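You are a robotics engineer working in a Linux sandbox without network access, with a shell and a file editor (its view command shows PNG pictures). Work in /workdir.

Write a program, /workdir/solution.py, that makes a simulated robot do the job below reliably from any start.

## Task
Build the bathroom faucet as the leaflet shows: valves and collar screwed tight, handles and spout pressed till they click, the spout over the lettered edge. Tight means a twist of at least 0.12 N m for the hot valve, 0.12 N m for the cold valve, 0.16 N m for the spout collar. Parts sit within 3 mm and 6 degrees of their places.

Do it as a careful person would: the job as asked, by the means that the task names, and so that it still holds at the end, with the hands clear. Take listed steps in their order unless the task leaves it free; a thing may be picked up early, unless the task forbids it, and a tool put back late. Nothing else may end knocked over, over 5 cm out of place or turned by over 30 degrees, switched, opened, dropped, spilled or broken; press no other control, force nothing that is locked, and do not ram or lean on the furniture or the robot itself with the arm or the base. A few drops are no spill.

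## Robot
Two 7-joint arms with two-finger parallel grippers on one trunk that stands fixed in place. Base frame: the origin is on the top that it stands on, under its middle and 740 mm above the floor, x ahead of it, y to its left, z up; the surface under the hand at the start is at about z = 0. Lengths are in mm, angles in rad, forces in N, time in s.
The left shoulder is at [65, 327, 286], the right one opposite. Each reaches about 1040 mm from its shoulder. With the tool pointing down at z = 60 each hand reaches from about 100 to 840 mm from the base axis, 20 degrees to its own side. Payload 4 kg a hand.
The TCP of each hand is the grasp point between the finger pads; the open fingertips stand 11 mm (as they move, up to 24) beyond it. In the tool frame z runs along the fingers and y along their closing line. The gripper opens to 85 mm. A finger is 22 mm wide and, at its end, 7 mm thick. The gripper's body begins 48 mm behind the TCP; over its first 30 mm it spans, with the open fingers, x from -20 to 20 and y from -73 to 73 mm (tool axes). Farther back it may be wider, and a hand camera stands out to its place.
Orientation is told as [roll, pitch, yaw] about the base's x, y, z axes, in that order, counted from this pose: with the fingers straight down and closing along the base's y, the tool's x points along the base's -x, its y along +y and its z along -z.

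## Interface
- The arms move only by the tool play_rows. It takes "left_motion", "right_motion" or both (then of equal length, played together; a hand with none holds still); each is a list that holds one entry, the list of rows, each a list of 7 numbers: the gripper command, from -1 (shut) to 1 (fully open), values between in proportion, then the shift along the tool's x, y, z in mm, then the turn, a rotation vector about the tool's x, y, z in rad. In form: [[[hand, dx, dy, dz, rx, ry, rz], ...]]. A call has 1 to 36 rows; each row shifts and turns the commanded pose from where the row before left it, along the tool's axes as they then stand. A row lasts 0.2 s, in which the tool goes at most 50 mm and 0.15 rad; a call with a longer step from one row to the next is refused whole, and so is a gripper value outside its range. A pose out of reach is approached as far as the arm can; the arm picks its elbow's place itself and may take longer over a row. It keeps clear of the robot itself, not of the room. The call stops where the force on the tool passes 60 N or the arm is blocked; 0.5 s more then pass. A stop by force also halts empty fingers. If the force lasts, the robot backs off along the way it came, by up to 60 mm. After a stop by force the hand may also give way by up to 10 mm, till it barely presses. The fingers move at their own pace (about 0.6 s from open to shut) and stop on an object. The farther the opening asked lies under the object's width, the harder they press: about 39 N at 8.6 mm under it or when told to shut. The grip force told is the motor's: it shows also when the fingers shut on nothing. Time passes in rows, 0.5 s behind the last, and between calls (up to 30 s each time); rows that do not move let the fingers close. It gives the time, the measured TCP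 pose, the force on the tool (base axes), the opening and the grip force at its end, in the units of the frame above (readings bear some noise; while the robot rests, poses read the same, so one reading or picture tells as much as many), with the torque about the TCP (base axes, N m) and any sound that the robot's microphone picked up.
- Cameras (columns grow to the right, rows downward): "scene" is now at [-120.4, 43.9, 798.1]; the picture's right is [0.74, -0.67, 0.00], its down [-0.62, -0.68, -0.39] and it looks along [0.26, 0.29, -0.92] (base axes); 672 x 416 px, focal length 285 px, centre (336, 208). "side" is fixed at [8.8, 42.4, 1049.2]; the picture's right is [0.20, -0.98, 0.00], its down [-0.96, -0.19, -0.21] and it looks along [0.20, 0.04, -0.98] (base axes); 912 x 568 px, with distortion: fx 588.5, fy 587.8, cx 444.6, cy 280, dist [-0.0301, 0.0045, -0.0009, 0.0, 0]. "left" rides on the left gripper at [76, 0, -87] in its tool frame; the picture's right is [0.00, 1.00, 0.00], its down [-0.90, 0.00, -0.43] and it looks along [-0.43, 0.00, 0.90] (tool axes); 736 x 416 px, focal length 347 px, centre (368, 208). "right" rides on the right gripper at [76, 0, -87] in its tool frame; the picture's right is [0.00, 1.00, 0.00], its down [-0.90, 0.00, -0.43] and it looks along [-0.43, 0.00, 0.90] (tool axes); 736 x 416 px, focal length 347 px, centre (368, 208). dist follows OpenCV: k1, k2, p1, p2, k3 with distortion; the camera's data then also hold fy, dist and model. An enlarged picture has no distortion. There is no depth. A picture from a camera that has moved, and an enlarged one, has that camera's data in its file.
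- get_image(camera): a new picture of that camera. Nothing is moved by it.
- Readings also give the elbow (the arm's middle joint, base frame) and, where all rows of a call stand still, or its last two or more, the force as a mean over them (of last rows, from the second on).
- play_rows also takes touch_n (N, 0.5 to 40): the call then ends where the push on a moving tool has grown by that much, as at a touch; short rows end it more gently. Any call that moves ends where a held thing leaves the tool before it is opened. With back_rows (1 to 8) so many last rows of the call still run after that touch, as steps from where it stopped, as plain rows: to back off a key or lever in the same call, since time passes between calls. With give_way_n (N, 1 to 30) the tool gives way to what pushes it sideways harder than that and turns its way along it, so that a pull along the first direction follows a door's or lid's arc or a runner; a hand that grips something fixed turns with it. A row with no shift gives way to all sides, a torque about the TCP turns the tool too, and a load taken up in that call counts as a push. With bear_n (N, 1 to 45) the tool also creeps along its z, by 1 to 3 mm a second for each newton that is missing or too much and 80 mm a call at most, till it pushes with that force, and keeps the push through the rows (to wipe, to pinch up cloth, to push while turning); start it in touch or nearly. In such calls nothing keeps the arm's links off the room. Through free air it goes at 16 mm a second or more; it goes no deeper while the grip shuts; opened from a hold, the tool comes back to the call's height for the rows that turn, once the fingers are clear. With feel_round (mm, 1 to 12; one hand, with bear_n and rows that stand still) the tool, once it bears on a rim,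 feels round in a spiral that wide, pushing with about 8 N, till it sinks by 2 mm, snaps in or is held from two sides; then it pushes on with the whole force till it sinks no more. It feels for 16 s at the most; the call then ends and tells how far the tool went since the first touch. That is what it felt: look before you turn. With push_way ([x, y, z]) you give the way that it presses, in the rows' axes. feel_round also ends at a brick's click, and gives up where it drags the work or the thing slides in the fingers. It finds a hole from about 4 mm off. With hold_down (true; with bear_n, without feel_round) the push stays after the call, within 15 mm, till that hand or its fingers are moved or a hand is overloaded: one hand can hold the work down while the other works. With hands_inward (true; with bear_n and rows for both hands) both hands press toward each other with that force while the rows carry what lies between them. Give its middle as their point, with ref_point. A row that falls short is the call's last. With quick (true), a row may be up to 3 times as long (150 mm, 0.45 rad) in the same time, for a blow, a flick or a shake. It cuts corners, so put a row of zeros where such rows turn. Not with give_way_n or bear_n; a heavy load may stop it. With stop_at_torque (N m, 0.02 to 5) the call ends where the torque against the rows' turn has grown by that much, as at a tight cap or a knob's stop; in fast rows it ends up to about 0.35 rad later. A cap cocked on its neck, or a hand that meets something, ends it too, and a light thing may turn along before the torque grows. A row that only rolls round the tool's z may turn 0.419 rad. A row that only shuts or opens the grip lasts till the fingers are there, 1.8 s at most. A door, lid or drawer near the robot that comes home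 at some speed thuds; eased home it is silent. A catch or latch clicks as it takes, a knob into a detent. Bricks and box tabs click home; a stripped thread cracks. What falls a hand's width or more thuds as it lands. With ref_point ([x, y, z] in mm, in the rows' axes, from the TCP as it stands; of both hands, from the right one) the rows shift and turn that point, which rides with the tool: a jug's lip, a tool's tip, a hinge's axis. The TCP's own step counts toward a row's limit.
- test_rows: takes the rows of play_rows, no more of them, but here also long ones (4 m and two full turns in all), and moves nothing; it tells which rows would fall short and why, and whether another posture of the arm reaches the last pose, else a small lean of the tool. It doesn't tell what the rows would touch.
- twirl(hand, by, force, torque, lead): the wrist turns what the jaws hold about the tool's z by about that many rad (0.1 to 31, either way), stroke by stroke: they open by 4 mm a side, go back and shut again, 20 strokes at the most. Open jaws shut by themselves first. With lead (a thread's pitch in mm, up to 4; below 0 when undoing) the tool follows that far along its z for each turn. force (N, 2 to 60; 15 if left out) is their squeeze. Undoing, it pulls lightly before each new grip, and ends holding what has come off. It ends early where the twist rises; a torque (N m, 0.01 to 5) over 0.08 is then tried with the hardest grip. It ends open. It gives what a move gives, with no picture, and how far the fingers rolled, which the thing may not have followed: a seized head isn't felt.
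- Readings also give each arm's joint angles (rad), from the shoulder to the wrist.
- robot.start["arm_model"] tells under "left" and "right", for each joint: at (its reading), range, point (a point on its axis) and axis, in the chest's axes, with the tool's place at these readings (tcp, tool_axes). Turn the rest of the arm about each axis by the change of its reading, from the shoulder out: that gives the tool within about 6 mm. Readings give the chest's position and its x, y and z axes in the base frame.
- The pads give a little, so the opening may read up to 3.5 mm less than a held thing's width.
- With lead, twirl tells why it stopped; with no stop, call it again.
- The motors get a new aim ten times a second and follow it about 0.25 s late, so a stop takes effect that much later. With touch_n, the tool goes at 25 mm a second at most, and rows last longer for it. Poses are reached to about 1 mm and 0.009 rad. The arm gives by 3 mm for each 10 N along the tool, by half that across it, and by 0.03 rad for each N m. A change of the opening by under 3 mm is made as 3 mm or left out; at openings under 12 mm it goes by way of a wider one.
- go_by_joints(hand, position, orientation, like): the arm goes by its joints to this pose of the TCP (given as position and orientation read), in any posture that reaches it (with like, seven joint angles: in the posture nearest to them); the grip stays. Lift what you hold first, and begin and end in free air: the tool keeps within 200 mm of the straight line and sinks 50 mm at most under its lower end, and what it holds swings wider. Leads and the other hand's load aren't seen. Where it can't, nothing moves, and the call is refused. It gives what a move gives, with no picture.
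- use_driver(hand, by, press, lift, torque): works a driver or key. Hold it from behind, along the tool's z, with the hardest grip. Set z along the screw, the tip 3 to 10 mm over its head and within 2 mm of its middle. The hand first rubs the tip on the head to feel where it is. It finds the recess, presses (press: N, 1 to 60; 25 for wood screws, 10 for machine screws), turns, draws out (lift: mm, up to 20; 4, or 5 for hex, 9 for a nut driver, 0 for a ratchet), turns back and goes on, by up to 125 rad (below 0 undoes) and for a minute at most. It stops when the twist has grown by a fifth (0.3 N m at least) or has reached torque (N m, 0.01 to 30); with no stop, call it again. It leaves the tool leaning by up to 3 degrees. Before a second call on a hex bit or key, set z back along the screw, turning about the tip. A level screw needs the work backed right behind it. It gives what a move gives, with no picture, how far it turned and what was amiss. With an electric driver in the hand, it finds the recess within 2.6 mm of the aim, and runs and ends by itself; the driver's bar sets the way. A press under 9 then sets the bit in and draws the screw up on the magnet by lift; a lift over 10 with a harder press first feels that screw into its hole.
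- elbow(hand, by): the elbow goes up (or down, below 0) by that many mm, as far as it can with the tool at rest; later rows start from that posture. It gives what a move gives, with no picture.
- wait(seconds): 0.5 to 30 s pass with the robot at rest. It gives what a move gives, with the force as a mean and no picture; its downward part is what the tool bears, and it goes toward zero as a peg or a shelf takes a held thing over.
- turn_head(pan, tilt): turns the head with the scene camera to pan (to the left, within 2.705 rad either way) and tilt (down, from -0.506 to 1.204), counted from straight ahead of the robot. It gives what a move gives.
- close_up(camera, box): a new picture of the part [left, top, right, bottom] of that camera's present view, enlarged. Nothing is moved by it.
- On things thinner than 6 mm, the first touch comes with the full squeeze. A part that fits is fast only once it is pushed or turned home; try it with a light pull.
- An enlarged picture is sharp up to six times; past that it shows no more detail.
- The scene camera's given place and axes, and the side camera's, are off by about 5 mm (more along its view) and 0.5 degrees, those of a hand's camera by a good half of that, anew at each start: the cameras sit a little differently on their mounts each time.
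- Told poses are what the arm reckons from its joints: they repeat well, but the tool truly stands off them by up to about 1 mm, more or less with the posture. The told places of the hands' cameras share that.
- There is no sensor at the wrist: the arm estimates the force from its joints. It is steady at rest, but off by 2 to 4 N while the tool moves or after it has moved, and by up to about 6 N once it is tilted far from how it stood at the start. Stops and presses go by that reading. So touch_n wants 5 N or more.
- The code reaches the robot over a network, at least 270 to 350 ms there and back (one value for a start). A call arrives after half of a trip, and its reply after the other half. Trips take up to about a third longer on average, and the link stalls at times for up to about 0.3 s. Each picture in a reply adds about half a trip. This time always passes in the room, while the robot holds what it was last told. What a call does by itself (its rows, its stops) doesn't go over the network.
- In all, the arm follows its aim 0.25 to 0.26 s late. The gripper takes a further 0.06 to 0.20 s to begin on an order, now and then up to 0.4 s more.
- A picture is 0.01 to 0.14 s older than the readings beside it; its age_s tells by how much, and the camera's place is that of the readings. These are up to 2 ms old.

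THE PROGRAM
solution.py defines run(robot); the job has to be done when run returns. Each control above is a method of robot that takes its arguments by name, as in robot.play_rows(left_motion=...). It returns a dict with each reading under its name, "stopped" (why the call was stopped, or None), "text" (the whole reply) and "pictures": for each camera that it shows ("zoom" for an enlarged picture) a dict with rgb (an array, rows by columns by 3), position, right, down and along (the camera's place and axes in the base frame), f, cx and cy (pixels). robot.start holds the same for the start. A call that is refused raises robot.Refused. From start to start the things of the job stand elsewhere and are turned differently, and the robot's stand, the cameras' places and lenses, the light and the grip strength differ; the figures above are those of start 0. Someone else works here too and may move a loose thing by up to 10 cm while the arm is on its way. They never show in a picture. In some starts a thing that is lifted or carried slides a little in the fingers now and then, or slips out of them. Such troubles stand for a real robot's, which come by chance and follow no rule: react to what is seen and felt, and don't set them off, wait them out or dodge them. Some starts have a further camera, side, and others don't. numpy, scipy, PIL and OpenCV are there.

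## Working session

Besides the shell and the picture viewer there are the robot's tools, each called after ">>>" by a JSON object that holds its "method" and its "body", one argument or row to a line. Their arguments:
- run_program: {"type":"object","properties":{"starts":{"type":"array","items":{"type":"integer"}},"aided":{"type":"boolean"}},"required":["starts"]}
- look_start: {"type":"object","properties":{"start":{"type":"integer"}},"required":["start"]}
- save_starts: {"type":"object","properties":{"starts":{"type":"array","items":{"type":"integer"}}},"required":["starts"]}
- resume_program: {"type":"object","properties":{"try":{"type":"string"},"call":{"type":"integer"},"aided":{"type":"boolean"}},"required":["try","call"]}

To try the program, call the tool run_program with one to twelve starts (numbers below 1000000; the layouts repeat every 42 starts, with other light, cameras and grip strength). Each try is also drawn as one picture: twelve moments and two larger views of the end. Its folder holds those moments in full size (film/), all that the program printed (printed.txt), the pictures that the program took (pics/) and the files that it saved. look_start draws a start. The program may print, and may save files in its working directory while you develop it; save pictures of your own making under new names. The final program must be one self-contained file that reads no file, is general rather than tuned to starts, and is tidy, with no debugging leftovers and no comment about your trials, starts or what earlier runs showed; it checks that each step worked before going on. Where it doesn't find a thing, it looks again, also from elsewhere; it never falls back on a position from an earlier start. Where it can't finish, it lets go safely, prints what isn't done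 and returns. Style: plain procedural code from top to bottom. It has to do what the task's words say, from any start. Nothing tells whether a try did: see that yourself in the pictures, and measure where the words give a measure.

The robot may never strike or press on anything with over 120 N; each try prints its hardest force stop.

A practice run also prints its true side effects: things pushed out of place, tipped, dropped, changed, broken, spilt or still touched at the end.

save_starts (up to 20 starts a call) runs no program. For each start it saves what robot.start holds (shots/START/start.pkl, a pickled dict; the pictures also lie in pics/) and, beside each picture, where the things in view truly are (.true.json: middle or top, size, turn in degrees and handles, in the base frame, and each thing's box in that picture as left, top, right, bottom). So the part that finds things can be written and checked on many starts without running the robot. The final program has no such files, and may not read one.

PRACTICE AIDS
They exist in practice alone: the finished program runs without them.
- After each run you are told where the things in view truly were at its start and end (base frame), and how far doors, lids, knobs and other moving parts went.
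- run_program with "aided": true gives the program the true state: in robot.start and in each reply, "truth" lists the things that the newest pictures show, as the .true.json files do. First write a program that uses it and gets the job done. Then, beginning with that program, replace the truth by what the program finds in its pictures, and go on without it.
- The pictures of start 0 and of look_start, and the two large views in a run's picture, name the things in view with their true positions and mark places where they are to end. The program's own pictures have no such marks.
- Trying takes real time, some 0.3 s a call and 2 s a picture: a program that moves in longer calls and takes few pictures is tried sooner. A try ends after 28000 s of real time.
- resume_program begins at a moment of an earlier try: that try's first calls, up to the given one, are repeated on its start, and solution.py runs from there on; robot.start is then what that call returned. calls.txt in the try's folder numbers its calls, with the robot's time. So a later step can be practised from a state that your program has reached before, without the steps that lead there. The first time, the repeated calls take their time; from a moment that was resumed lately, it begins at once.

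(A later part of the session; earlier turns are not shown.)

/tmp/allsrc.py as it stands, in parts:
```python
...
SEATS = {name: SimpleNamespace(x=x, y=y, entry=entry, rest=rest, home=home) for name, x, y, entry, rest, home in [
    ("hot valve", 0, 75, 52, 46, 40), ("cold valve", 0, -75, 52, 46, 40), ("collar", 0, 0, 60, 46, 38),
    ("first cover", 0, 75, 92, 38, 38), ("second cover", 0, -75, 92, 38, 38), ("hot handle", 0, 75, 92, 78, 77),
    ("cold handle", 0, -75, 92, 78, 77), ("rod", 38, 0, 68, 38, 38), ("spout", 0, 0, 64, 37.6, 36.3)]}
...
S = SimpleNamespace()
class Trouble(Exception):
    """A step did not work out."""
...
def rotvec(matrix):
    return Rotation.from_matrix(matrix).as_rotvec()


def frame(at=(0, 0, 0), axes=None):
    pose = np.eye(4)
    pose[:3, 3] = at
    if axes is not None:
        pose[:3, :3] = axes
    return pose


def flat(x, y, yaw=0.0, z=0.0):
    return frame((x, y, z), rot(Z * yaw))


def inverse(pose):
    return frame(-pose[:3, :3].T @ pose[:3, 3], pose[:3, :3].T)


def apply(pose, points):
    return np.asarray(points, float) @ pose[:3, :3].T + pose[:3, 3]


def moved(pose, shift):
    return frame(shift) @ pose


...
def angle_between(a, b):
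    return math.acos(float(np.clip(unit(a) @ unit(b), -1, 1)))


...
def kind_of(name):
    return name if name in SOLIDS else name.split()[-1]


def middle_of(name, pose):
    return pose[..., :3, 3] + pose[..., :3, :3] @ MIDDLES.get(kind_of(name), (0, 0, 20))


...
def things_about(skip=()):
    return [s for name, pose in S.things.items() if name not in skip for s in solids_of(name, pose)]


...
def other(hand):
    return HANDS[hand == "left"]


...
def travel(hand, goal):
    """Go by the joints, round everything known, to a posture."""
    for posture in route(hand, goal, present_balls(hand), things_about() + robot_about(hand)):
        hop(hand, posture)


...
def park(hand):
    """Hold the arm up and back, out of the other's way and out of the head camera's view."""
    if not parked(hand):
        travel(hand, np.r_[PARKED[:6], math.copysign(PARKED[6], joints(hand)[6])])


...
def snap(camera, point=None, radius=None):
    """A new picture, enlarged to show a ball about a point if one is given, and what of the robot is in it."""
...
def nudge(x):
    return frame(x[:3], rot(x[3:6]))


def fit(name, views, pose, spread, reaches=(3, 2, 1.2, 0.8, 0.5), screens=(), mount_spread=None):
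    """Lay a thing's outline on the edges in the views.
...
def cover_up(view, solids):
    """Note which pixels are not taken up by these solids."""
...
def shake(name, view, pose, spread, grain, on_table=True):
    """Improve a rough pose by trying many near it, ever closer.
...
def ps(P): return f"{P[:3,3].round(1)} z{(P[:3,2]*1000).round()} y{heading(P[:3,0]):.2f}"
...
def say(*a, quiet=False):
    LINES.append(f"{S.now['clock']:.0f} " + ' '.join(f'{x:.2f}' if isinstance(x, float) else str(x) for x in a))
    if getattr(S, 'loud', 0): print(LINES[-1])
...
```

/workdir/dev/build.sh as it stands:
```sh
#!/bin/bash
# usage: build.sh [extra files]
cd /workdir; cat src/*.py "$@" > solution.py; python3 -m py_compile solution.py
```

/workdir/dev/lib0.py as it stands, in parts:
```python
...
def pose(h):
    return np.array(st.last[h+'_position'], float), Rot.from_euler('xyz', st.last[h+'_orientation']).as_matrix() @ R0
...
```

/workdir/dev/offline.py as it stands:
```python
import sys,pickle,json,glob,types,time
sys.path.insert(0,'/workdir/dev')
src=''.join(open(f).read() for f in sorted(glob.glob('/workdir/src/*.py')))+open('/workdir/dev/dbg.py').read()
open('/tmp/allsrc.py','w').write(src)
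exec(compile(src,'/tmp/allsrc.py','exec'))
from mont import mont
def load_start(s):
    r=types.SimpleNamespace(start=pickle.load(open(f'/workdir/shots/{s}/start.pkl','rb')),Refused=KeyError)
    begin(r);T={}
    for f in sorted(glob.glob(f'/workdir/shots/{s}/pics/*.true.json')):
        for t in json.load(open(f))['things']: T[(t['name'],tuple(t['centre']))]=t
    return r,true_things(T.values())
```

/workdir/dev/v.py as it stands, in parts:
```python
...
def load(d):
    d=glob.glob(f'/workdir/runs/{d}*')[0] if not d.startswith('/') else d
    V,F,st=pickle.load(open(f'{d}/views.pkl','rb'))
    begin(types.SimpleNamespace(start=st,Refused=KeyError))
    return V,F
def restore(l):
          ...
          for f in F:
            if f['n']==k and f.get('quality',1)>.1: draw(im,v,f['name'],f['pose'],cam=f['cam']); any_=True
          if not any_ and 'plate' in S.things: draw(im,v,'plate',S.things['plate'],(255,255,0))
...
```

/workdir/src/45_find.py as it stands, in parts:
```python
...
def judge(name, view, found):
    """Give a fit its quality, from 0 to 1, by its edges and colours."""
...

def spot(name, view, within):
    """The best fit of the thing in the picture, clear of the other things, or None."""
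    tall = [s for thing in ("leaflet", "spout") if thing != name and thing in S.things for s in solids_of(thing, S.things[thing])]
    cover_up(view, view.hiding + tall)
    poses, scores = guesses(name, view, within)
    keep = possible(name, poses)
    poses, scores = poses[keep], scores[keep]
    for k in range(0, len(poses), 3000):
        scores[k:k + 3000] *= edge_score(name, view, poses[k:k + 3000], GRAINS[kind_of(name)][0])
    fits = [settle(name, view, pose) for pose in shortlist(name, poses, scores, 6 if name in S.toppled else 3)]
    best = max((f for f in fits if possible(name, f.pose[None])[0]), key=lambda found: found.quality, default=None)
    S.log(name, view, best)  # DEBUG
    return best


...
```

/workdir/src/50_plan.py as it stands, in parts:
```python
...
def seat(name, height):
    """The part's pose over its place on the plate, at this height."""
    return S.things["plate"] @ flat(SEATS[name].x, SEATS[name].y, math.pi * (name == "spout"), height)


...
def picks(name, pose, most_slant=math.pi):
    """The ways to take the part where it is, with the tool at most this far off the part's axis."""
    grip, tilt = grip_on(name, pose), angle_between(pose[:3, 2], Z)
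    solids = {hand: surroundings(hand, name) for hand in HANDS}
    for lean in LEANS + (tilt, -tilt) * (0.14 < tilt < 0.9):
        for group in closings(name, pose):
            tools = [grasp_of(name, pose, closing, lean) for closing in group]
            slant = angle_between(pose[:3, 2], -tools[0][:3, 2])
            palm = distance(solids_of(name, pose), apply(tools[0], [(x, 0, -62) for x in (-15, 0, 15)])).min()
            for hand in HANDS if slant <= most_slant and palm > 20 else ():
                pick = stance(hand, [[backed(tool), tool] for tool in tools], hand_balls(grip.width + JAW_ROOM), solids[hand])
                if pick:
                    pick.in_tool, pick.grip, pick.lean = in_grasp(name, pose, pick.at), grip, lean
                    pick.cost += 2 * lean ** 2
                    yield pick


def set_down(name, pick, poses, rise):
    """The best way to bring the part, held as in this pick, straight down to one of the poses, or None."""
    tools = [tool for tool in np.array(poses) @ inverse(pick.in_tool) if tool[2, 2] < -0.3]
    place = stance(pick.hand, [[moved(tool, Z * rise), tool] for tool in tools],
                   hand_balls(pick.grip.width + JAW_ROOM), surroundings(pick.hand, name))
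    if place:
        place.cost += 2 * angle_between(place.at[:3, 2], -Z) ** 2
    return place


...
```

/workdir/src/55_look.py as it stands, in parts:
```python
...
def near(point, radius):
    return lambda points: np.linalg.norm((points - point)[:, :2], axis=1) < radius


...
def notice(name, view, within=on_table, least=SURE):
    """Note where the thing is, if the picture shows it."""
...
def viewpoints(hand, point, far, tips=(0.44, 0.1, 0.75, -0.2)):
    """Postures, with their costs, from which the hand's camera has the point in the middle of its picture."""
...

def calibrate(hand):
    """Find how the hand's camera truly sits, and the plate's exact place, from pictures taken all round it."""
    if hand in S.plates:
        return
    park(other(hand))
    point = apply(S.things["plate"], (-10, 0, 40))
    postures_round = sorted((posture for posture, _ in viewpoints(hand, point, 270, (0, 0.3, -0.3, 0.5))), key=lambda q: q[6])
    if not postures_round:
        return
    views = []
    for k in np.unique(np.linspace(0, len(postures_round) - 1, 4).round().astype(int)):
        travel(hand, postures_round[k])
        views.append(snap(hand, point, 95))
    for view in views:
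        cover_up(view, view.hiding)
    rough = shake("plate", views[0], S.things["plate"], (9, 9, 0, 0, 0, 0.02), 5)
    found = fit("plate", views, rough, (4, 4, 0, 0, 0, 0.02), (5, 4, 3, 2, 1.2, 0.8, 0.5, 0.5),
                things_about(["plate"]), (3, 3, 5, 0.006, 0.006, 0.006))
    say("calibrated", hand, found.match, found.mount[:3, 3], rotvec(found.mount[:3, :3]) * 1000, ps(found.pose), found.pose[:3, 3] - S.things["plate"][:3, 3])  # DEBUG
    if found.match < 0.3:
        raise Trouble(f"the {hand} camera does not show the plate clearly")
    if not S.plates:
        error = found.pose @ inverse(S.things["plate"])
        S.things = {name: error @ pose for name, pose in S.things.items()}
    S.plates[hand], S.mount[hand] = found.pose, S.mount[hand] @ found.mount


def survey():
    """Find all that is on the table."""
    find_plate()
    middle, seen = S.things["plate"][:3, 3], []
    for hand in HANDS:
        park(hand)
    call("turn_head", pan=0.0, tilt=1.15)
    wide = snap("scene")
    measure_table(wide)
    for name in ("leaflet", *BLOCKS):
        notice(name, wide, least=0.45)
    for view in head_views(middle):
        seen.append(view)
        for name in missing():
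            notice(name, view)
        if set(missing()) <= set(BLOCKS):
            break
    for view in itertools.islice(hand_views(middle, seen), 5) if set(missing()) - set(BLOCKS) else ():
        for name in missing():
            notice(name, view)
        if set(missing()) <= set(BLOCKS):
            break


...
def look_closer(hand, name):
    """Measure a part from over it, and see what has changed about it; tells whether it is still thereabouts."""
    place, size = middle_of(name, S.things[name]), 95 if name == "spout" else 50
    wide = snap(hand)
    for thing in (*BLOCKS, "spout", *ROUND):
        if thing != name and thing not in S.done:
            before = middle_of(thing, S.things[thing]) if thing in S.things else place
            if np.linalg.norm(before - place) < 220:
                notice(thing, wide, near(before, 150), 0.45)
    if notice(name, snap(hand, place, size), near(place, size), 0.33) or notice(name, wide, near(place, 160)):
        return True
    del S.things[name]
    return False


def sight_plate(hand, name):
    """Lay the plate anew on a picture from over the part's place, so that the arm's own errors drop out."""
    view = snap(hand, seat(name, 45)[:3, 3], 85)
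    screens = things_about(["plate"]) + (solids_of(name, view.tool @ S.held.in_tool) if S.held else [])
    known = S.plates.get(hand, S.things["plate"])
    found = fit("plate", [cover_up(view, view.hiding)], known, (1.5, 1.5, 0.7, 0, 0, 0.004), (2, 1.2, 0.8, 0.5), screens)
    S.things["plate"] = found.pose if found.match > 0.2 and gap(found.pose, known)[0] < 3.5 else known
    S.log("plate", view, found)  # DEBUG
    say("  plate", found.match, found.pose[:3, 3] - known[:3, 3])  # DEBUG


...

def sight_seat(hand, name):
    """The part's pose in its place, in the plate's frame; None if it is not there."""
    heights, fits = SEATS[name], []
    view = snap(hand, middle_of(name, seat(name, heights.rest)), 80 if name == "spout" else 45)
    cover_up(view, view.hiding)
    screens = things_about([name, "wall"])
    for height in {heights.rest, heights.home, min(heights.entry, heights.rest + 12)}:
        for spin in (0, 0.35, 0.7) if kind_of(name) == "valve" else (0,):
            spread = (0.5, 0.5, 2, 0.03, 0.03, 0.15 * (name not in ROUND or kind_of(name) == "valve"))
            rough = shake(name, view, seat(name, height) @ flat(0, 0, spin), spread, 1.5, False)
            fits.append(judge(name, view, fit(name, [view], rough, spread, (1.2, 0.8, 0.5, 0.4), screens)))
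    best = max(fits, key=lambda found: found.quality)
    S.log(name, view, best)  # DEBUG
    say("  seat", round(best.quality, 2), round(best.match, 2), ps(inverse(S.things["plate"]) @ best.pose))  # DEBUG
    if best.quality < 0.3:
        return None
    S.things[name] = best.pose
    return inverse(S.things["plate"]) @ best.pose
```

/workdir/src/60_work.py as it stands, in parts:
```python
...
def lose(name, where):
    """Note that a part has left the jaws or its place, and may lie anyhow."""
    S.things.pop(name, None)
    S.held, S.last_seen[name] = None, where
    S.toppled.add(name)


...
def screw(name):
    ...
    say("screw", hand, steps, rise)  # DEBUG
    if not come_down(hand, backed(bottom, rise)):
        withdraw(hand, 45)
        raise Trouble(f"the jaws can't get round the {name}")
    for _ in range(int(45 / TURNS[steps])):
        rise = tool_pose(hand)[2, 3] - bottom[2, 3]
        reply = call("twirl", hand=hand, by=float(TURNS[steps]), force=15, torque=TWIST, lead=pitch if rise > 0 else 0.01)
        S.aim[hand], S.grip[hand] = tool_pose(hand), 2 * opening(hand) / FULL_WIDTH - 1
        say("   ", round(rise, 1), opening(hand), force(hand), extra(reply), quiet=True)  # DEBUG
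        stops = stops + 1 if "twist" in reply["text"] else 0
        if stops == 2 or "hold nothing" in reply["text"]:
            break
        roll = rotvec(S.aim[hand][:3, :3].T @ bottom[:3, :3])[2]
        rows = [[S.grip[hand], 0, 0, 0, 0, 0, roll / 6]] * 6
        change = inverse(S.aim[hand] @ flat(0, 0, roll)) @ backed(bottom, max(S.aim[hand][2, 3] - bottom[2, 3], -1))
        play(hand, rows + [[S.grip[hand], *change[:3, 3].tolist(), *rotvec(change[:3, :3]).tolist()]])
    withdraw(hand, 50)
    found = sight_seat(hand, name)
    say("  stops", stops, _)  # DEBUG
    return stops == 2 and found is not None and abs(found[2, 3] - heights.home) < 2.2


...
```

View /workdir/view/a.png

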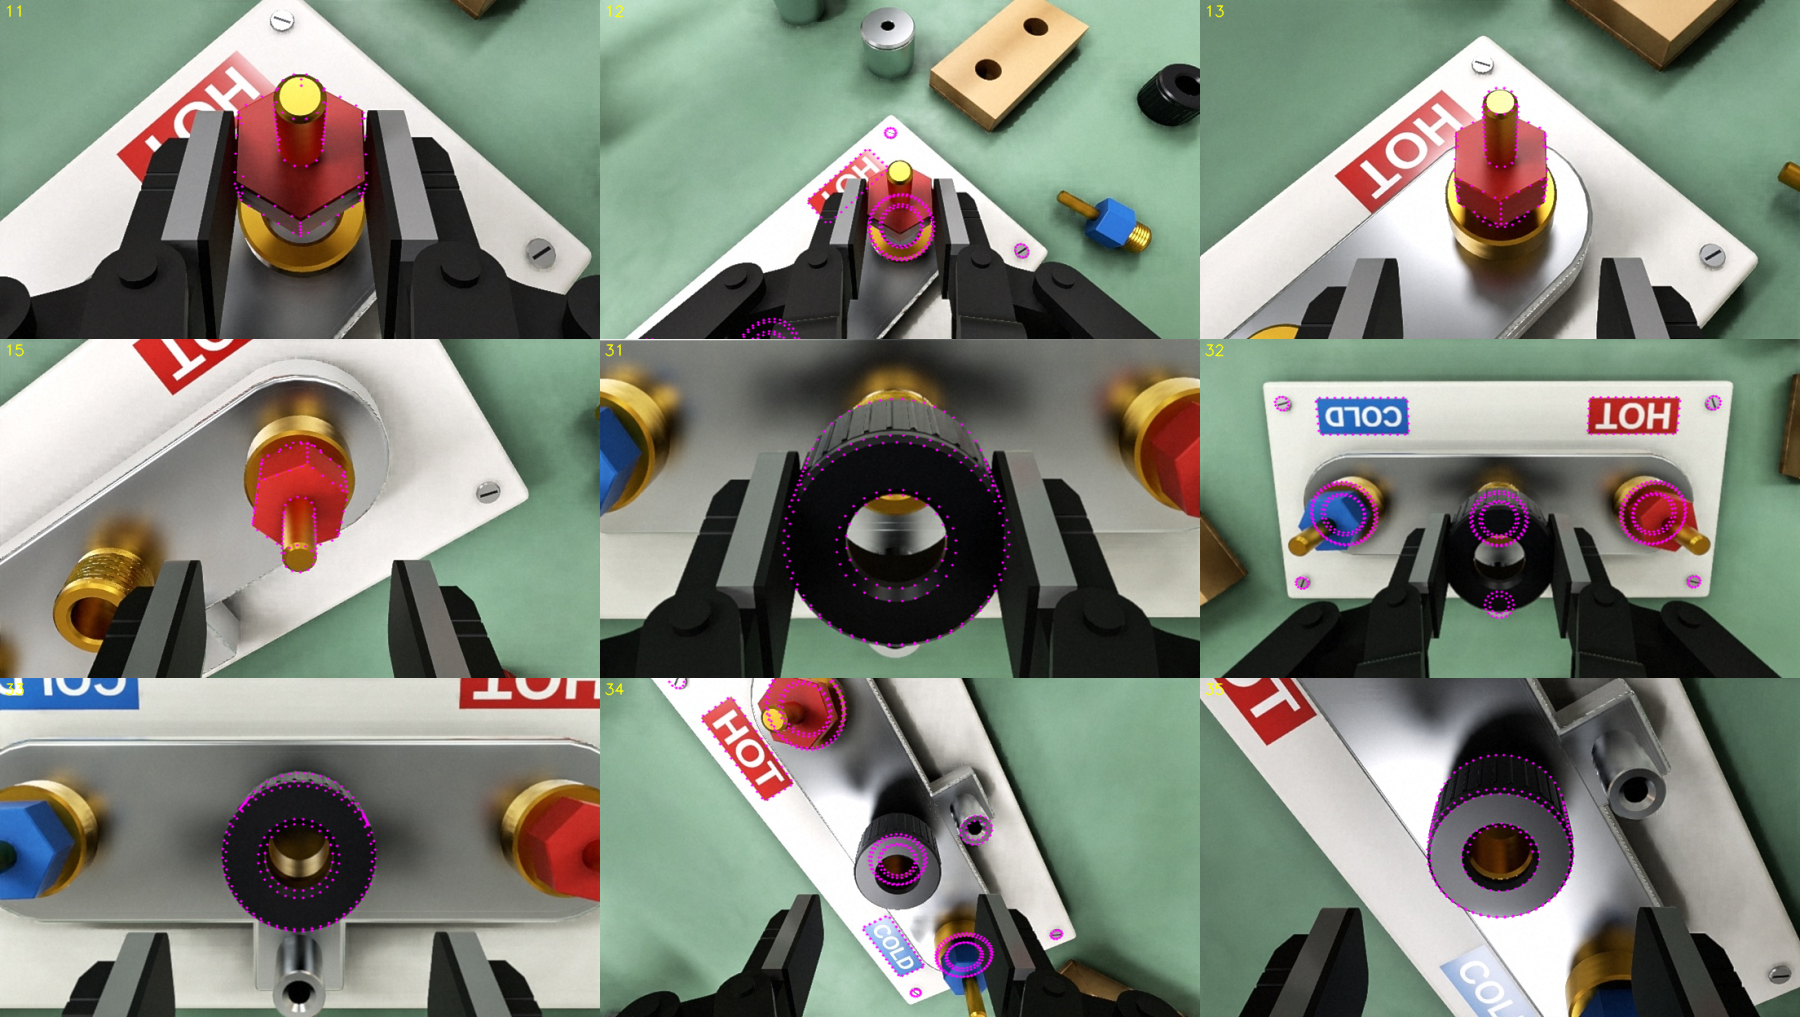

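```bash
cd /workdir && python3 - <<'E'
import re
p='src/55_look.py'; s=open(p).read()
old=s[s.index('def calibrate(hand):'):s.index('def survey():')]
new='''def fit_mount(views):
    """The plate's pose and the camera's move on its mount that agree with all the views."""
    screens, rows, places = things_about(["plate"]), [], []
    for view in views:
        rough = shake("plate", cover_up(view, view.hiding), S.things["plate"], (9, 9, 4, 0, 0, 0.02), 5)
        found = fit("plate", [view], rough, (3, 3, 3, 0, 0, 0.02), (2.5, 2, 1.2, 0.8), screens)
        rows.append(found.match ** 2 * np.c_[X, Y, -view.pose[:3, :3]])
        places.append(found.match ** 2 * (found.pose[:3, 3] - S.things["plate"][:3, 3]))
    x, y, *shift = np.linalg.lstsq(np.vstack([*rows, 0.02 * np.eye(5)]), np.r_[(*places, [0] * 5)], rcond=None)[0]
    for view in views:
        view.pose = view.pose @ frame(shift)
    found = fit("plate", views, moved(S.things["plate"], (x, y, 0)), (3, 3, 0, 0, 0, 0.02), (3, 2, 1.2, 0.8, 0.5, 0.5),
                screens, (3, 3, 5, 0.006, 0.006, 0.006))
    found.mount = frame(shift) @ found.mount
    return found


def calibrate(hand):
    """Find how the hand's camera truly sits, and the plate's exact place, from pictures taken all round it."""
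    if hand in S.plates:
        return
    park(other(hand))
    point, views = apply(S.things["plate"], (-10, 0, 40)), []
    round_it = sorted((posture for posture, _ in viewpoints(hand, point, 270, (0, 0.3, -0.3, 0.5))), key=lambda q: q[6])
    if not round_it:
        return
    for k in np.unique(np.linspace(0, len(round_it) - 1, 4).round().astype(int)):
        travel(hand, round_it[k])
        views.append(snap(hand, point, 95))
    found = fit_mount(views)
    say("calibrated", hand, found.match, found.mount[:3, 3], rotvec(found.mount[:3, :3]) * 1000, ps(found.pose), found.pose[:3, 3] - S.things["plate"][:3, 3])  # DEBUG
    if found.match < 0.4:
        raise Trouble(f"the {hand} camera does not show the plate clearly")
    if not S.plates:
        error = found.pose @ inverse(S.things["plate"])
        S.things = {name: error @ pose for name, pose in S.things.items()}
    S.plates[hand], S.mount[hand] = found.pose, S.mount[hand] @ found.mount


'''
open(p,'w').write(s.replace(old,new))
E
cat > dev/k1.py <<'E'
from v import *
rg=np.random.default_rng(1)
for d,ks in [('020_start8',[13,14,15,16]),('020_start8',[18,19,20,21]),('020_start2',[5,6,7,8]),('020_start2',[25,26,27,28])]:
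    V,F=load(d)
    for t in range(4):
        vs=[restore(V[k]) for k in ks]; e=nudge(np.r_[rg.normal(size=3)*2.5,rg.normal(size=3)*.004])if t else np.eye(4)
        for v in vs: v.pose=v.pose@e
        if t: S.things['plate']=moved(S.things['plate'],np.r_[rg.normal(size=2)*4,0])
        t0=time.time(); f=fit_mount(vs); m=e@f.mount
        print(d,V[ks[0]]['tag'],round(f.match,2),m[:3,3],rotvec(m[:3,:3])*1000,ps(f.pose),round(time.time()-t0,1))
E
cd dev; grep -n "view" ../runs/020_start2/say.txt | sed -n 5,30p | tr '\n' ';'; OMP_NUM_THREADS=1 python3 k1.py
```

```text
11:18    view 4 scene;23:36    view 5 right;24:44    view 6 right;25:49    view 7 right;26:56    view 8 right;28:67    view 9 right;31:67    view 10 right;34:85    view 11 right;36:85    view 12 right;39:93    view 13 right;42:102    view 14 right;58:260    view 15 right;63:270    view 16 right;67:270    view 17 right;70:290    view 18 right;72:290    view 19 right;75:297    view 20 right;77:297    view 21 right;80:305    view 22 right;83:314    view 23 right;99:471    view 24 right;104:491    view 25 left;105:498    view 26 left;106:504    view 27 left;107:511    view 28 left;109:518    view 29 left;020_start8 left 0.62 [ 0.37 -2.44 -1.47] [-2.46 -3.26 -2.27] [301.9 230.2  -0.4] z[   0.    0. 1000.] y0.00 1.5
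020_start8 left 0.62 [ 0.17 -2.73 -1.44] [-3.59 -2.58 -2.32] [301.9 230.2  -0.4] z[   0.    0. 1000.] y0.00 1.4
020_start8 left 0.62 [ 0.58 -2.35 -1.48] [-2.12 -4.05 -1.64] [301.9 230.2  -0.4] z[   0.    0. 1000.] y-0.00 1.4
020_start8 left 0.62 [ 0.27 -2.5  -1.47] [-2.69 -2.92 -3.09] [301.9 230.2  -0.4] z[   0.    0. 1000.] y0.00 1.3
020_start8 right 0.68 [-1.73 -0.12  0.63] [ 1.77 -1.99 -1.01] [302.  229.2  -0.4] z[   0.    0. 1000.] y0.00 1.3
020_start8 right 0.69 [-1.74 -0.16  0.64] [ 1.65 -1.99 -0.69] [302.  229.2  -0.4] z[   0.    0. 1000.] y0.00 1.3
020_start8 right 0.69 [-2.06 -0.03  0.6 ] [ 2.07 -0.79 -5.15] [302.  229.3  -0.4] z[   0.    0. 1000.] y0.01 1.4
020_start8 right 0.68 [-1.68 -0.21  0.66] [ 1.43 -2.2  -0.57] [302.  229.2  -0.4] z[   0.    0. 1000.] y0.00 1.5
020_start2 right 0.7 [ 0.17 -1.51  3.37] [1.4  0.47 0.56] [302.5  79.6  -0.1] z[   0.    0. 1000.] y0.00 1.4
020_start2 right 0.7 [-0.24 -1.59  3.39] [ 1.1   1.99 -2.02] [302.5  79.6  -0.1] z[   0.    0. 1000.] y0.00 1.4
020_start2 right 0.69 [ 0.24 -1.53  3.38] [1.33 0.2  1.28] [302.5  79.6  -0.1] z[   0.    0. 1000.] y-0.00 1.5
020_start2 right 0.7 [ 0.85 -1.44  3.35] [ 1.66 -2.09  3.68] [302.6  79.6  -0.1] z[   0.    0. 1000.] y-0.00 1.4
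020_start2 left 0.63 [-1.17 -2.24 -0.02] [-1.23 -0.65 -0.25] [303.4  79.2   0.1] z[   0.    0. 1000.] y0.01 1.5
020_start2 left 0.63 [-1.49 -2.04 -0.05] [-0.51  0.51 -4.21] [303.4  79.2   0.1] z[   0.    0. 1000.] y0.01 1.6
020_start2 left 0.6 [-1.34 -3.04  0.  ] [-4.29  0.01  0.64] [303.4  79.2   0.1] z[   0.    0. 1000.] y0.00 1.5
020_start2 left 0.63 [-1.21 -2.19 -0.02] [-1.04 -0.5  -0.9 ] [303.4  79.2   0.1] z[   0.    0. 1000.] y0.01 1.5
```

```bash
cd /workdir && python3 - <<'E'
p='src/55_look.py'; s=open(p).read()
s=s.replace('''    found = fit("plate", views, moved(S.things["plate"], (x, y, 0)), (3, 3, 0, 0, 0, 0.02), (3, 2, 1.2, 0.8, 0.5, 0.5),
                screens, (3, 3, 5, 0.006, 0.006, 0.006))
''','''    rough = moved(S.things["plate"], (x, y, -S.things["plate"][2, 3]))
    found = fit("plate", views, rough, (3, 3, 0, 0, 0, 0.02), (3, 2, 1.2, 0.8, 0.5, 0.5), screens,
                (3, 3, 5, 0.006, 0.006, 0.006))
''')
old=s[s.index('    if notice(name, snap(hand, place, size), near(place, size), 0.33)'):s.index('def sight_plate')]
new='''    close = snap(hand, place, size)
    if notice(name, close, near(place, size), 0.33) or notice(name, wide, near(place, 160)):
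        return True
    found = track(name, close, [S.things.pop(name)], (5, 5, 0.5, 0, 0, 0.1))
    if found.match > 0.55:
        S.things[name] = found.pose
    return name in S.things


'''
s=s.replace(old,new)
old=s[s.index('def sight_seat'):]
new='''def sight_seat(hand, name):
    """The part's pose in its place, in the plate's frame; None if it is not there."""
    heights, kind = SEATS[name], kind_of(name)
    view = snap(hand, middle_of(name, seat(name, heights.rest)), 80 if name == "spout" else 45)
    poses = [seat(name, height) @ flat(0, 0, spin) for spin in ((0, 0.35, 0.7) if kind == "valve" else (0,))
             for height in {heights.rest, heights.home, min(heights.entry, heights.rest + 12)}]
    best = track(name, cover_up(view, view.hiding), poses, (0.5, 0.5, 2, 0.03, 0.03, 0.15 * (kind in ("valve", "spout"))))
    say("  seat", round(best.match, 2), round(best.edge, 2), round(best.colour, 2), ps(inverse(S.things["plate"]) @ best.pose))  # DEBUG
    if best.match + 0.2 * best.colour < 0.55:
        lose(name, best.pose[:3, 3])
        return None
    S.things[name] = best.pose
    return inverse(S.things["plate"]) @ best.pose
'''
s=s.replace(old,new)
open(p,'w').write(s)
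p='src/45_find.py'; s=open(p).read()
s=s.replace('''def spot(name, view, within):''','''def track(name, view, poses, spread):
    """The best fit near one of the poses, by the edges alone: glare may wash out the colours."""
    screens = things_about([name, "wall"])
    fits = [judge(name, view, fit(name, [view], shake(name, view, pose, spread, 1.5, False), spread,
                                  (1.2, 0.8, 0.5, 0.4), screens)) for pose in poses]
    best = max(fits, key=lambda found: found.match + found.edge)
    S.log(name, view, best)  # DEBUG
    return best


def spot(name, view, within):''')
open(p,'w').write(s)
p='src/50_plan.py'; s=open(p).read()
s=s.replace("pick.cost += 2 * lean ** 2","pick.cost += abs(lean) + 2 * lean ** 2")
s=s.replace("place.cost += 2 * angle_between(place.at[:3, 2], -Z) ** 2","lean = angle_between(place.at[:3, 2], -Z)\n        place.cost += lean + 2 * lean ** 2")
open(p,'w').write(s)
p='src/60_work.py'; s=open(p).read()
s=s.replace('''        stops = stops + 1 if "twist" in reply["text"] else 0
        if stops == 2 or "hold nothing" in reply["text"]:
            break
''','''        stops = stops + 1 if "twist" in reply["text"] else 0
        tight = stops > (1 if reply["fingers rolled"] < 0.3 else 3)
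        if tight or "hold nothing" in reply["text"]:
            break
''').replace("return stops == 2 and found","return tight and found")
open(p,'w').write(s)
E
grep -rn "fingers rolled" dev/*.py | head -3; python3 - <<'E'
import pickle
print(open('/workdir/runs/020_start2/calls.txt').read()[:1500])
E
```

```text
1 0.2 s get_image
2 1.6 s close_up
3 7.8 s go_by_joints
4 11.6 s go_by_joints
5 13.1 s turn_head
6 13.5 s get_image
7 17.8 s turn_head
8 18.1 s get_image
9 18.6 s close_up
10 28.9 s go_by_joints
11 35.9 s go_by_joints
12 36.2 s close_up
13 43.5 s go_by_joints
14 43.9 s close_up
15 49.4 s go_by_joints
16 49.7 s close_up
17 56.4 s go_by_joints
18 56.7 s close_up
19 59.1 s play_rows
20 66.9 s go_by_joints
21 67.3 s get_image
22 68.3 s close_up
23 70.1 s play_rows
24 71.1 s play_rows
25 72.2 s play_rows
26 74.3 s play_rows
27 75.6 s play_rows
28 77.0 s play_rows
29 81.1 s go_by_joints
30 85.0 s go_by_joints
31 85.4 s close_up
32 86.2 s close_up
33 87.5 s play_rows
34 88.5 s play_rows
35 90.2 s play_rows
36 91.5 s play_rows
37 92.8 s play_rows
38 93.2 s close_up
39 95.8 s play_rows
40 97.2 s go_by_joints
41 100.8 s go_by_joints
42 102.2 s go_by_joints
43 102.5 s close_up
44 103.8 s play_rows
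45 105.9 s play_rows
46 114.3 s twirl
47 116.8 s play_rows
48 125.1 s twirl
49 127.8 s play_rows
50 136.2 s twirl
51 139.1 s play_rows
52 147.4 s twirl
53 150.2 s play_rows
54 158.6 s twirl
55 161.4 s play_rows
56 169.8 s twirl
57 172.6 s play_rows
58 181.0 s twirl
59 183.8 s play_rows
60 192.4 s twirl
61 195.3 s play_rows
62 204.0 s twirl
63 206.8 s play_rows
64 215.1 s twirl
65 218.0 s play_rows
66 226.5 s twirl
67 229.3 s play_rows
68 244.5 s twirl
69 246.7 s play_rows
70 258.6 s twirl
71 259.9 s play_rows
72 260.2 s close_up
73 262.9 s play_rows
74 264.6 s go_by_joints
75 268.4 s go_by_joi
```

```bash
cd /workdir && sed -i 's/reply\["fingers rolled"\] < 0.3/abs(reply.get("fingers rolled", 0)) < 0.3/; s/say("   ", round(rise, 1), opening(hand), force(hand), extra(reply), quiet=True)/say("   ", round(rise, 1), opening(hand), force(hand), reply.get("fingers rolled"), extra(reply), quiet=True)/' src/60_work.py && dev/build.sh dev/dbg.py
```

```text
(no output)
```

>>> {"method": "run_program", "body": {
  "starts": [8,2,11,9]
}}

```text
start 8: the program ran to its end; ended at 1527 s after 566 calls; force stops 0; side effects: none; picture: runs/021_start8/film.png
truly, at the start (base frame, mm): valve cover middle [520.0, 550.0, 19.0], turned -150.0 degrees; valve cover middle [372.0, 525.0, 19.0], turned 55.0 degrees; plug rod middle [402.0, -68.0, 41.0], turned -79.0 degrees; hot valve middle [366.0, 394.0, 12.0], turned -11.0 degrees; hot faucet handle middle [419.0, 191.0, 13.0], turned 134.0 degrees; cold valve middle [148.0, 513.0, 12.0], turned 48.0 degrees; cold faucet handle middle [173.0, 8.0, 13.0], turned 98.0 degrees; spout collar middle [401.0, 301.0, 13.0], turned 73.0 degrees; faucet spout middle [352.0, 0.0, 80.0], turned -79.0 degrees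; spout block middle [394.0, -28.0, 17.0], turned -79.0 degrees; leaflet middle [630.0, 235.0, 133.0], turned -90.0 degrees; valve block middle [262.0, 465.0, 10.0], turned -90.0 degrees
truly, at the end (base frame, mm): valve cover middle [302.0, 304.0, 57.0], turned -179.0 degrees; valve cover middle [302.0, 155.0, 57.0], turned -5.0 degrees; plug rod middle [341.0, 230.0, 74.0], turned -66.0 degrees; hot valve middle [302.0, 305.0, 66.0], turned -164.0 degrees; hot faucet handle middle [302.0, 305.0, 90.0], turned 149.0 degrees; cold valve middle [302.0, 155.0, 66.0], turned -146.0 degrees; cold faucet handle middle [302.0, 155.0, 90.0], turned 83.0 degrees; spout collar middle [302.0, 230.0, 52.0], turned 73.0 degrees; faucet spout middle [267.0, 230.0, 112.0], turned -90.0 degrees
spout: no free way for the left arm
spout: no free way for the left arm
spout: no free way for the left arm
spout: no free way for the left arm
spout: no free way for the left arm
spout: no free way for the left arm
spout: no free way for the left arm
spout: no free way for the left arm
spout: the spout is not to be found
Stopped: the spout could not be fitted. Not done: spout.

start 2: the program ran to its end; ended at 1226 s after 480 calls; force stops 0; side effects: none; picture: runs/021_start2/film.png
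truly, at the start (base frame, mm): valve cover middle [191.0, 251.0, 19.0], turned -94.0 degrees; valve cover middle [94.0, 235.0, 19.0], turned 144.0 degrees; plug rod middle [375.0, -202.0, 41.0], turned -59.0 degrees; hot valve middle [165.0, 125.0, 12.0], turned -98.0 degrees; hot faucet handle middle [457.0, 148.0, 13.0], turned -86.0 degrees; cold valve middle [378.0, 250.0, 12.0], turned -79.0 degrees; cold faucet handle middle [112.0, -61.0, 13.0], turned 1.0 degrees; spout collar middle [370.0, 368.0, 13.0], turned 150.0 degrees; faucet spout middle [306.0, -155.0, 80.0], turned -59.0 degrees; spout block middle [355.0, -167.0, 17.0], turned -59.0 degrees; leaflet middle [610.0, 51.0, 133.0], turned -92.0 degrees; valve block middle [262.0, 315.0, 10.0], turned -90.0 degrees
truly, at the end (base frame, mm): valve cover middle [303.0, 4.0, 57.0], turned -109.0 degrees; valve cover middle [302.0, 155.0, 57.0], turned 129.0 degrees; plug rod middle [341.0, 80.0, 74.0], turned -29.0 degrees; hot valve middle [302.0, 155.0, 66.0], turned -136.0 degrees; hot faucet handle middle [302.0, 155.0, 90.0], turned -46.0 degrees; cold valve middle [302.0, 5.0, 66.0], turned -119.0 degrees; cold faucet handle middle [302.0, 5.0, 90.0], turned 31.0 degrees; spout collar middle [302.0, 80.0, 52.0], turned 104.0 degrees; faucet spout middle [306.0, -155.0, 80.0], turned -59.0 degrees
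hot handle: the right arm was stopped: stopped (right hand): the held thing left the tool; the commanded pose is now the measured one
Stopped: the rod could not be fitted. Not done: rod, spout.

start 11: the program ran to its end; ended at 1003 s after 381 calls; force stops 0; side effects: none; picture: runs/021_start11/film.png
truly, at the start (base frame, mm): valve cover middle [350.0, 168.0, 19.0], turned -22.0 degrees; valve cover middle [290.0, 325.0, 19.0], turned -97.0 degrees; plug rod middle [225.0, -119.0, 41.0], turned -70.0 degrees; hot valve middle [163.0, 201.0, 12.0], turned 135.0 degrees; hot faucet handle middle [53.0, 124.0, 13.0], turned 112.0 degrees; cold valve middle [165.0, 115.0, 12.0], turned -9.0 degrees; cold faucet handle middle [375.0, 76.0, 13.0], turned -155.0 degrees; spout collar middle [339.0, 417.0, 13.0], turned 25.0 degrees; faucet spout middle [166.0, -61.0, 80.0], turned -70.0 degrees; leaflet middle [584.0, 169.0, 133.0], turned -84.0 degrees; valve block middle [212.0, 365.0, 10.0], turned -90.0 degrees; spout block middle [211.0, -82.0, 17.0], turned -70.0 degrees
truly, at the end (base frame, mm): valve cover middle [253.0, 205.0, 57.0], turned -38.0 degrees; valve cover middle [252.0, 55.0, 57.0], turned -111.0 degrees; plug rod middle [290.0, 130.0, 74.0], turned -70.0 degrees; hot valve middle [252.0, 205.0, 66.0], turned -141.0 degrees; hot faucet handle middle [252.0, 205.0, 90.0], turned 97.0 degrees; cold valve middle [252.0, 55.0, 66.0], turned -58.0 degrees; cold faucet handle middle [252.0, 55.0, 90.0], turned -139.0 degrees; spout collar middle [252.0, 130.0, 52.0], turned -32.0 degrees; faucet spout middle [166.0, -61.0, 80.0], turned -70.0 degrees
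Stopped: the rod could not be fitted. Not done: rod, spout.

start 9: the program ran to its end; ended at 1101 s after 406 calls; force stops 0; side effects: none; picture: runs/021_start9/film.png
truly, at the start (base frame, mm): valve cover middle [159.0, 556.0, 19.0], turned 59.0 degrees; valve cover middle [395.0, 548.0, 19.0], turned 42.0 degrees; plug rod middle [415.0, -103.0, 41.0], turned -91.0 degrees; hot valve middle [408.0, 332.0, 12.0], turned 96.0 degrees; hot faucet handle middle [469.0, 172.0, 13.0], turned -55.0 degrees; cold valve middle [122.0, 255.0, 12.0], turned -22.0 degrees; cold faucet handle middle [260.0, -95.0, 13.0], turned -163.0 degrees; spout collar middle [449.0, 435.0, 13.0], turned -42.0 degrees; faucet spout middle [381.0, -27.0, 80.0], turned -91.0 degrees; spout block middle [416.0, -63.0, 17.0], turned -91.0 degrees; valve block middle [262.0, 465.0, 10.0], turned -90.0 degrees; leaflet middle [628.0, 282.0, 133.0], turned -89.0 degrees
truly, at the end (base frame, mm): valve cover middle [302.0, 155.0, 57.0], turned -45.0 degrees; valve cover middle [302.0, 305.0, 57.0], turned 27.0 degrees; plug rod middle [339.0, 230.0, 74.0], turned -61.0 degrees; hot valve middle [302.0, 305.0, 66.0], turned -126.0 degrees; hot faucet handle middle [302.0, 305.0, 90.0], turned -25.0 degrees; cold valve middle [302.0, 155.0, 66.0], turned -97.0 degrees; cold faucet handle middle [302.0, 155.0, 90.0], turned -147.0 degrees; spout collar middle [302.0, 230.0, 52.0], turned -102.0 degrees; faucet spout middle [381.0, -27.0, 80.0], turned -91.0 degrees
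first cover: the left arm was stopped: stopped (left hand): the held thing left the tool; the commanded pose is now the measured one
Stopped: the rod could not be fitted. Not done: rod, spout.
```

```bash
cd /workdir && cat > dev/s.sh <<'E'
#!/bin/bash
# usage: s.sh run [from-regex] [n]
f=$(ls -d /workdir/runs/$1* | head -1)/say.txt
sed 's/np.float32//g' $f | awk '/ view /{v=$3; next} /found /{next} /fingers rolled/&&!/stopped/{next} {print "v" v, $0}' | sed -n "/${2:-.}/,\$p" | head -${3:-60} | cut -c1-${4:-210}
E
chmod +x dev/s.sh; dev/s.sh 021_start8 "first cover" 75; echo; dev/s.sh 021_start11 " rod " 12
```

```text
v46 841 first cover [516.9 550.1   0.1] z[   0.    0. 1000.] y-0.00 ('left', 0, True)
v48 854   seen [520.  550.5   0.2] z[   0.    0. 1000.] y0.00 off 3.10 0.00
v49 868   load [(0.87), (0.88), (0.89), (0.89), (0.89), (0.9)] [ 0.02 -0.01  0.09] [-0.    0.    0.01]
v50 868   plate 0.28 [ 0.08 -0.72 -0.22]
v50 875   lowered 0.10 [-1.3  0.5 -0.8]
v51 878   seat 0.84 0.67 0.90 [ 0.1 74.8 38.2] z[   4.   -5. 1000.] y-0.00
v51 878 second cover [372.2 525.3   1. ] z[   0.    0. 1000.] y0.00 ('left', 0, True)
v53 883   seen [371.5 524.9  -0.2] z[   0.    0. 1000.] y0.00 off 1.40 0.00
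v54 899   load [(0.96), (0.93), (0.93), (0.91), (0.92), (0.56)] [-0.42 -0.01 -0.16] [-0.01 -0.01 -0.01]
v55 899   plate 0.22 [-0.19 -0.43  0.06]
v55 906   lowered -0.00 [-0.3 -1.5 -0.6]
v56 908   seat 0.89 0.75 0.92 [  0.2 -74.7  37.5] z[  -2.    2. 1000.] y0.00
v56 908 hot handle [416.7 192.1   0.8] z[   0.    0. 1000.] y-0.00 ('right', 0, True)
v58 922   seen [419.5 190.7   0.8] z[   0.    0. 1000.] y0.00 off 3.20 0.00
v59 935   load [(0.81), (0.75), (0.75), (0.76), (0.34), (0.42)] [-1.04 -0.38  1.17] [ 0.01 -0.01  0.01]
v60 935   plate 0.16 [0.21 0.35 0.12]
v60 940   lowered -0.10 [-0.5 -0.5  0.7]
v61 943   seat 0.86 0.84 1.00 [ 0.1 75.5 77.2] z[  -4.  -11. 1000.] y0.00
v62 947   plate 0.22 [0.1  0.26 0.1 ]
v62 952     press 14 [ 0.8 -3.  13.3] [301.9, 304.9, 128.6] 
v62 954     press 24 [ 0.  -3.  23.5] [301.9, 304.7, 128.5] 
v62 957     press 34 [-0.3 -3.9 33.8] [301.7, 304.7, 127.2] heard: snap
v63 960   seat 0.89 0.86 1.00 [ 0.2 75.  77. ] z[   2.   -1. 1000.] y0.00
v63 960 cold handle [171.9   9.   -0.1] z[   0.    0. 1000.] y-0.00 ('right', 0, True)
v65 969   seen [173.7   7.3   1.3] z[   0.    0. 1000.] y0.00 off 2.80 0.00
v66 983   load [(0.83), (0.78), (0.77), (0.76), (0.37), (0.78)] [-0.64 -0.28  1.48] [ 0.   -0.01  0.02]
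v67 983   plate 0.16 [ 0.11 -0.21  0.11]
v67 988   lowered 0.10 [ 0.1  0.3 -0.1]
v68 991   seat 0.87 0.83 1.00 [  0.5 -74.7  77.7] z[ -15.  -10. 1000.] y0.00
v69 994   plate 0.21 [ 0.28 -0.17 -0.03]
v69 1000     press 14 [ 0.4 -1.5 14.4] [302.5, 154.1, 128.2] 
v69 1002     press 24 [ 0.8 -0.7 23.2] [301.9, 153.7, 127.4] heard: snap
v70 1005   seat 0.87 0.82 1.00 [  0.4 -74.7  76.7] z[ -12.   -1. 1000.] y0.00
v70 1005 rod [400.  -65.9   4.1] z[   0.    0. 1000.] y-0.00 ('right', 0, True)
v72 1011   seen [401.8 -68.1   4. ] z[   0.    0. 1000.] y0.00 off 2.90 0.00
v73 1026   load [(0.86), (0.8), (0.79), (0.8), (0.37), (0.71)] [ 0.15 -0.12  0.23] [-0.   -0.   -0.01]
v74 1026   plate 0.20 [-0.01 -0.3  -0.29]
v74 1032   lowered 0.00 [ 1.  -1.2  3.1]
v75 1035   seat 0.7 0.57 1.00 [33.6  1.9 39.6] z[ 77. -34. 996.] y0.00
v75 1035 rod [335.6 231.4  39.6] z[ 77. -34. 996.] y0.01 ('right', 0, True)
v77 1038   seen [335.3 231.1  39.2] z[ 81. -25. 996.] y0.12 off 0.50 0.00
v78 1049   load [(0.54), (0.5), (0.55), (0.58), (0.66), (0.5)] [ 5.38 -1.84  1.43] [ 0.03  0.08 -0.02]
v79 1049   plate 0.18 [-0.04 -0.13 -0.27]
v79 1055   lowered -0.40 [ 1.2 -1.9  2. ]
v80 1058   seat 0.82 0.54 1.00 [40.   1.  37.6] z[ -25.   -7. 1000.] y-0.00
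v80 1058 spout [381.4  10.9   5.9] z[   0.    0. 1000.] y-2.90 ('right', 0, True)
v82 1064   seen [386.3   5.8   4.9] z[   0.    0. 1000.] y-2.95 off 7.10 0.05
v83 1078   load [np.float64(0.27), np.float64(0.38), (0.32), np.float64(0.21), (0.29), np.float64(0.39)] [-41.35   3.83   0.3 ] [-0.04 -0.44 -0.05]
v84 1078   plate 0.21 [-0.15 -0.11 -0.13]
v85 1083   load [np.float64(0.36), np.float64(0.16), (0.4), np.float64(0.46), (0.45), np.float64(0.07)] [-3.36 -2.09  1.44] [ 0.01  0.   -0.05]
v86 1083   plate 0.16 [ 0.39 -0.3  -0.11]
v86 1088   lowered 36.70 [ 1.6  0.2 -2.6]
v87 1090   load [np.float64(0.38), (0.53), (0.6), np.float64(0.31), (0.44), np.float64(0.03)] [30.73 -0.62 11.2 ] [0.   0.24 0.12]
v88 1090   plate 0.16 [ 0.53 -0.17 -0.04]
v89 1094   load [(0.45), (0.48), (0.38), (0.51), (0.56), np.float64(0.38)] [-1.17 -0.19  2.76] [-0.   -0.01  0.03]
v90 1094   plate 0.28 [ 0.18 -0.21 -0.02]
v90 1100   lowered -3.10 [ 1.1  0.6 -1.2]
v91 1102   seat 0.15 0.18 0.00 [-2.5 -2.2 31.1] z[ 32.  21. 999.] y3.04
v106 1160 spout [-3.8 87.4 10.5] z[515. 857.   0.] y-0.54 ('right', 0, False)
v108 1188   seen [-1.2 85.6 11.8] z[468. 883. -36.] y-0.49 off 1.10 0.05
v108 1213 spout [341.9   3.6  10.8] z[-923. -385.   -1.] y1.97 ('left', 0.79, True)
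v110 1227   seen [342.3   4.2  10.7] z[-922. -387.    0.] y1.97 off 0.60 0.00
v111 1247   load [np.float64(0.64), np.float64(0.51), np.float64(0.6), np.float64(0.57), np.float64(0.36), np.float64(0.46)] [ 0.34  0.11 -1.53] [0.01 0.02 0.01]
v112 1247   plate 0.14 [-0.33 -0.13 -0.19]
v112 1253   lowered -0.10 [-2.2 -0.2 -1.8]
v113 1255   seat 0.41 0.28 0.00 [-0.8 -8.1 36.7] z[ -17.  -15. 1000.] y2.76
v153 1527 cpu 192.27

v61 946 rod [ 225.1 -116.7    4.3] z[   0.    0. 1000.] y-0.00 ('right', 0, True)
v63 951   seen [ 225.6 -119.7    4.7] z[   0.    0. 1000.] y0.00 off 3.10 0.00
v64 967   load [(0.85), (0.79), (0.79), (0.79), (0.54), (0.66)] [-0.65 -0.14  0.52] [ 0.   -0.01  0.  ]
v65 967   plate 0.19 [0.15 0.29 0.11]
v65 972   lowered 0.10 [-1.7 -1.1  1.5]
v66 975   seat 0.71 0.56 1.00 [34.5  2.  39.6] z[ 58. -31. 998.] y0.00
v66 975 rod [286.5 131.6  39.6] z[ 58. -31. 998.] y0.00 ('right', 0, True)
v68 978   seen [286.3 131.7  38.4] z[ 60. -26. 998.] y0.09 off 1.20 0.00
v69 989   load [(0.74), (0.7), (0.77), (0.71), (0.62), (0.2)] [ 4.32 -1.17  1.08] [ 0.02  0.07 -0.02]
v70 989   plate 0.20 [-0.    0.23  0.22]
v70 994   lowered -1.00 [-2.1 -2.3  2.9]
v71 997   seat 0.71 0.51 1.00 [34.6  1.5 41. ] z[ 65. -30. 997.] y0.00
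```

```bash
cd /workdir/dev && sed -i "s/f.get('quality',1)>.1/f.get('quality',1)>=0/" v.py && python3 v.py 021_start8 75,82,83,84,85,87,89,91,111,113,114,115
```

```text
(no output)
```

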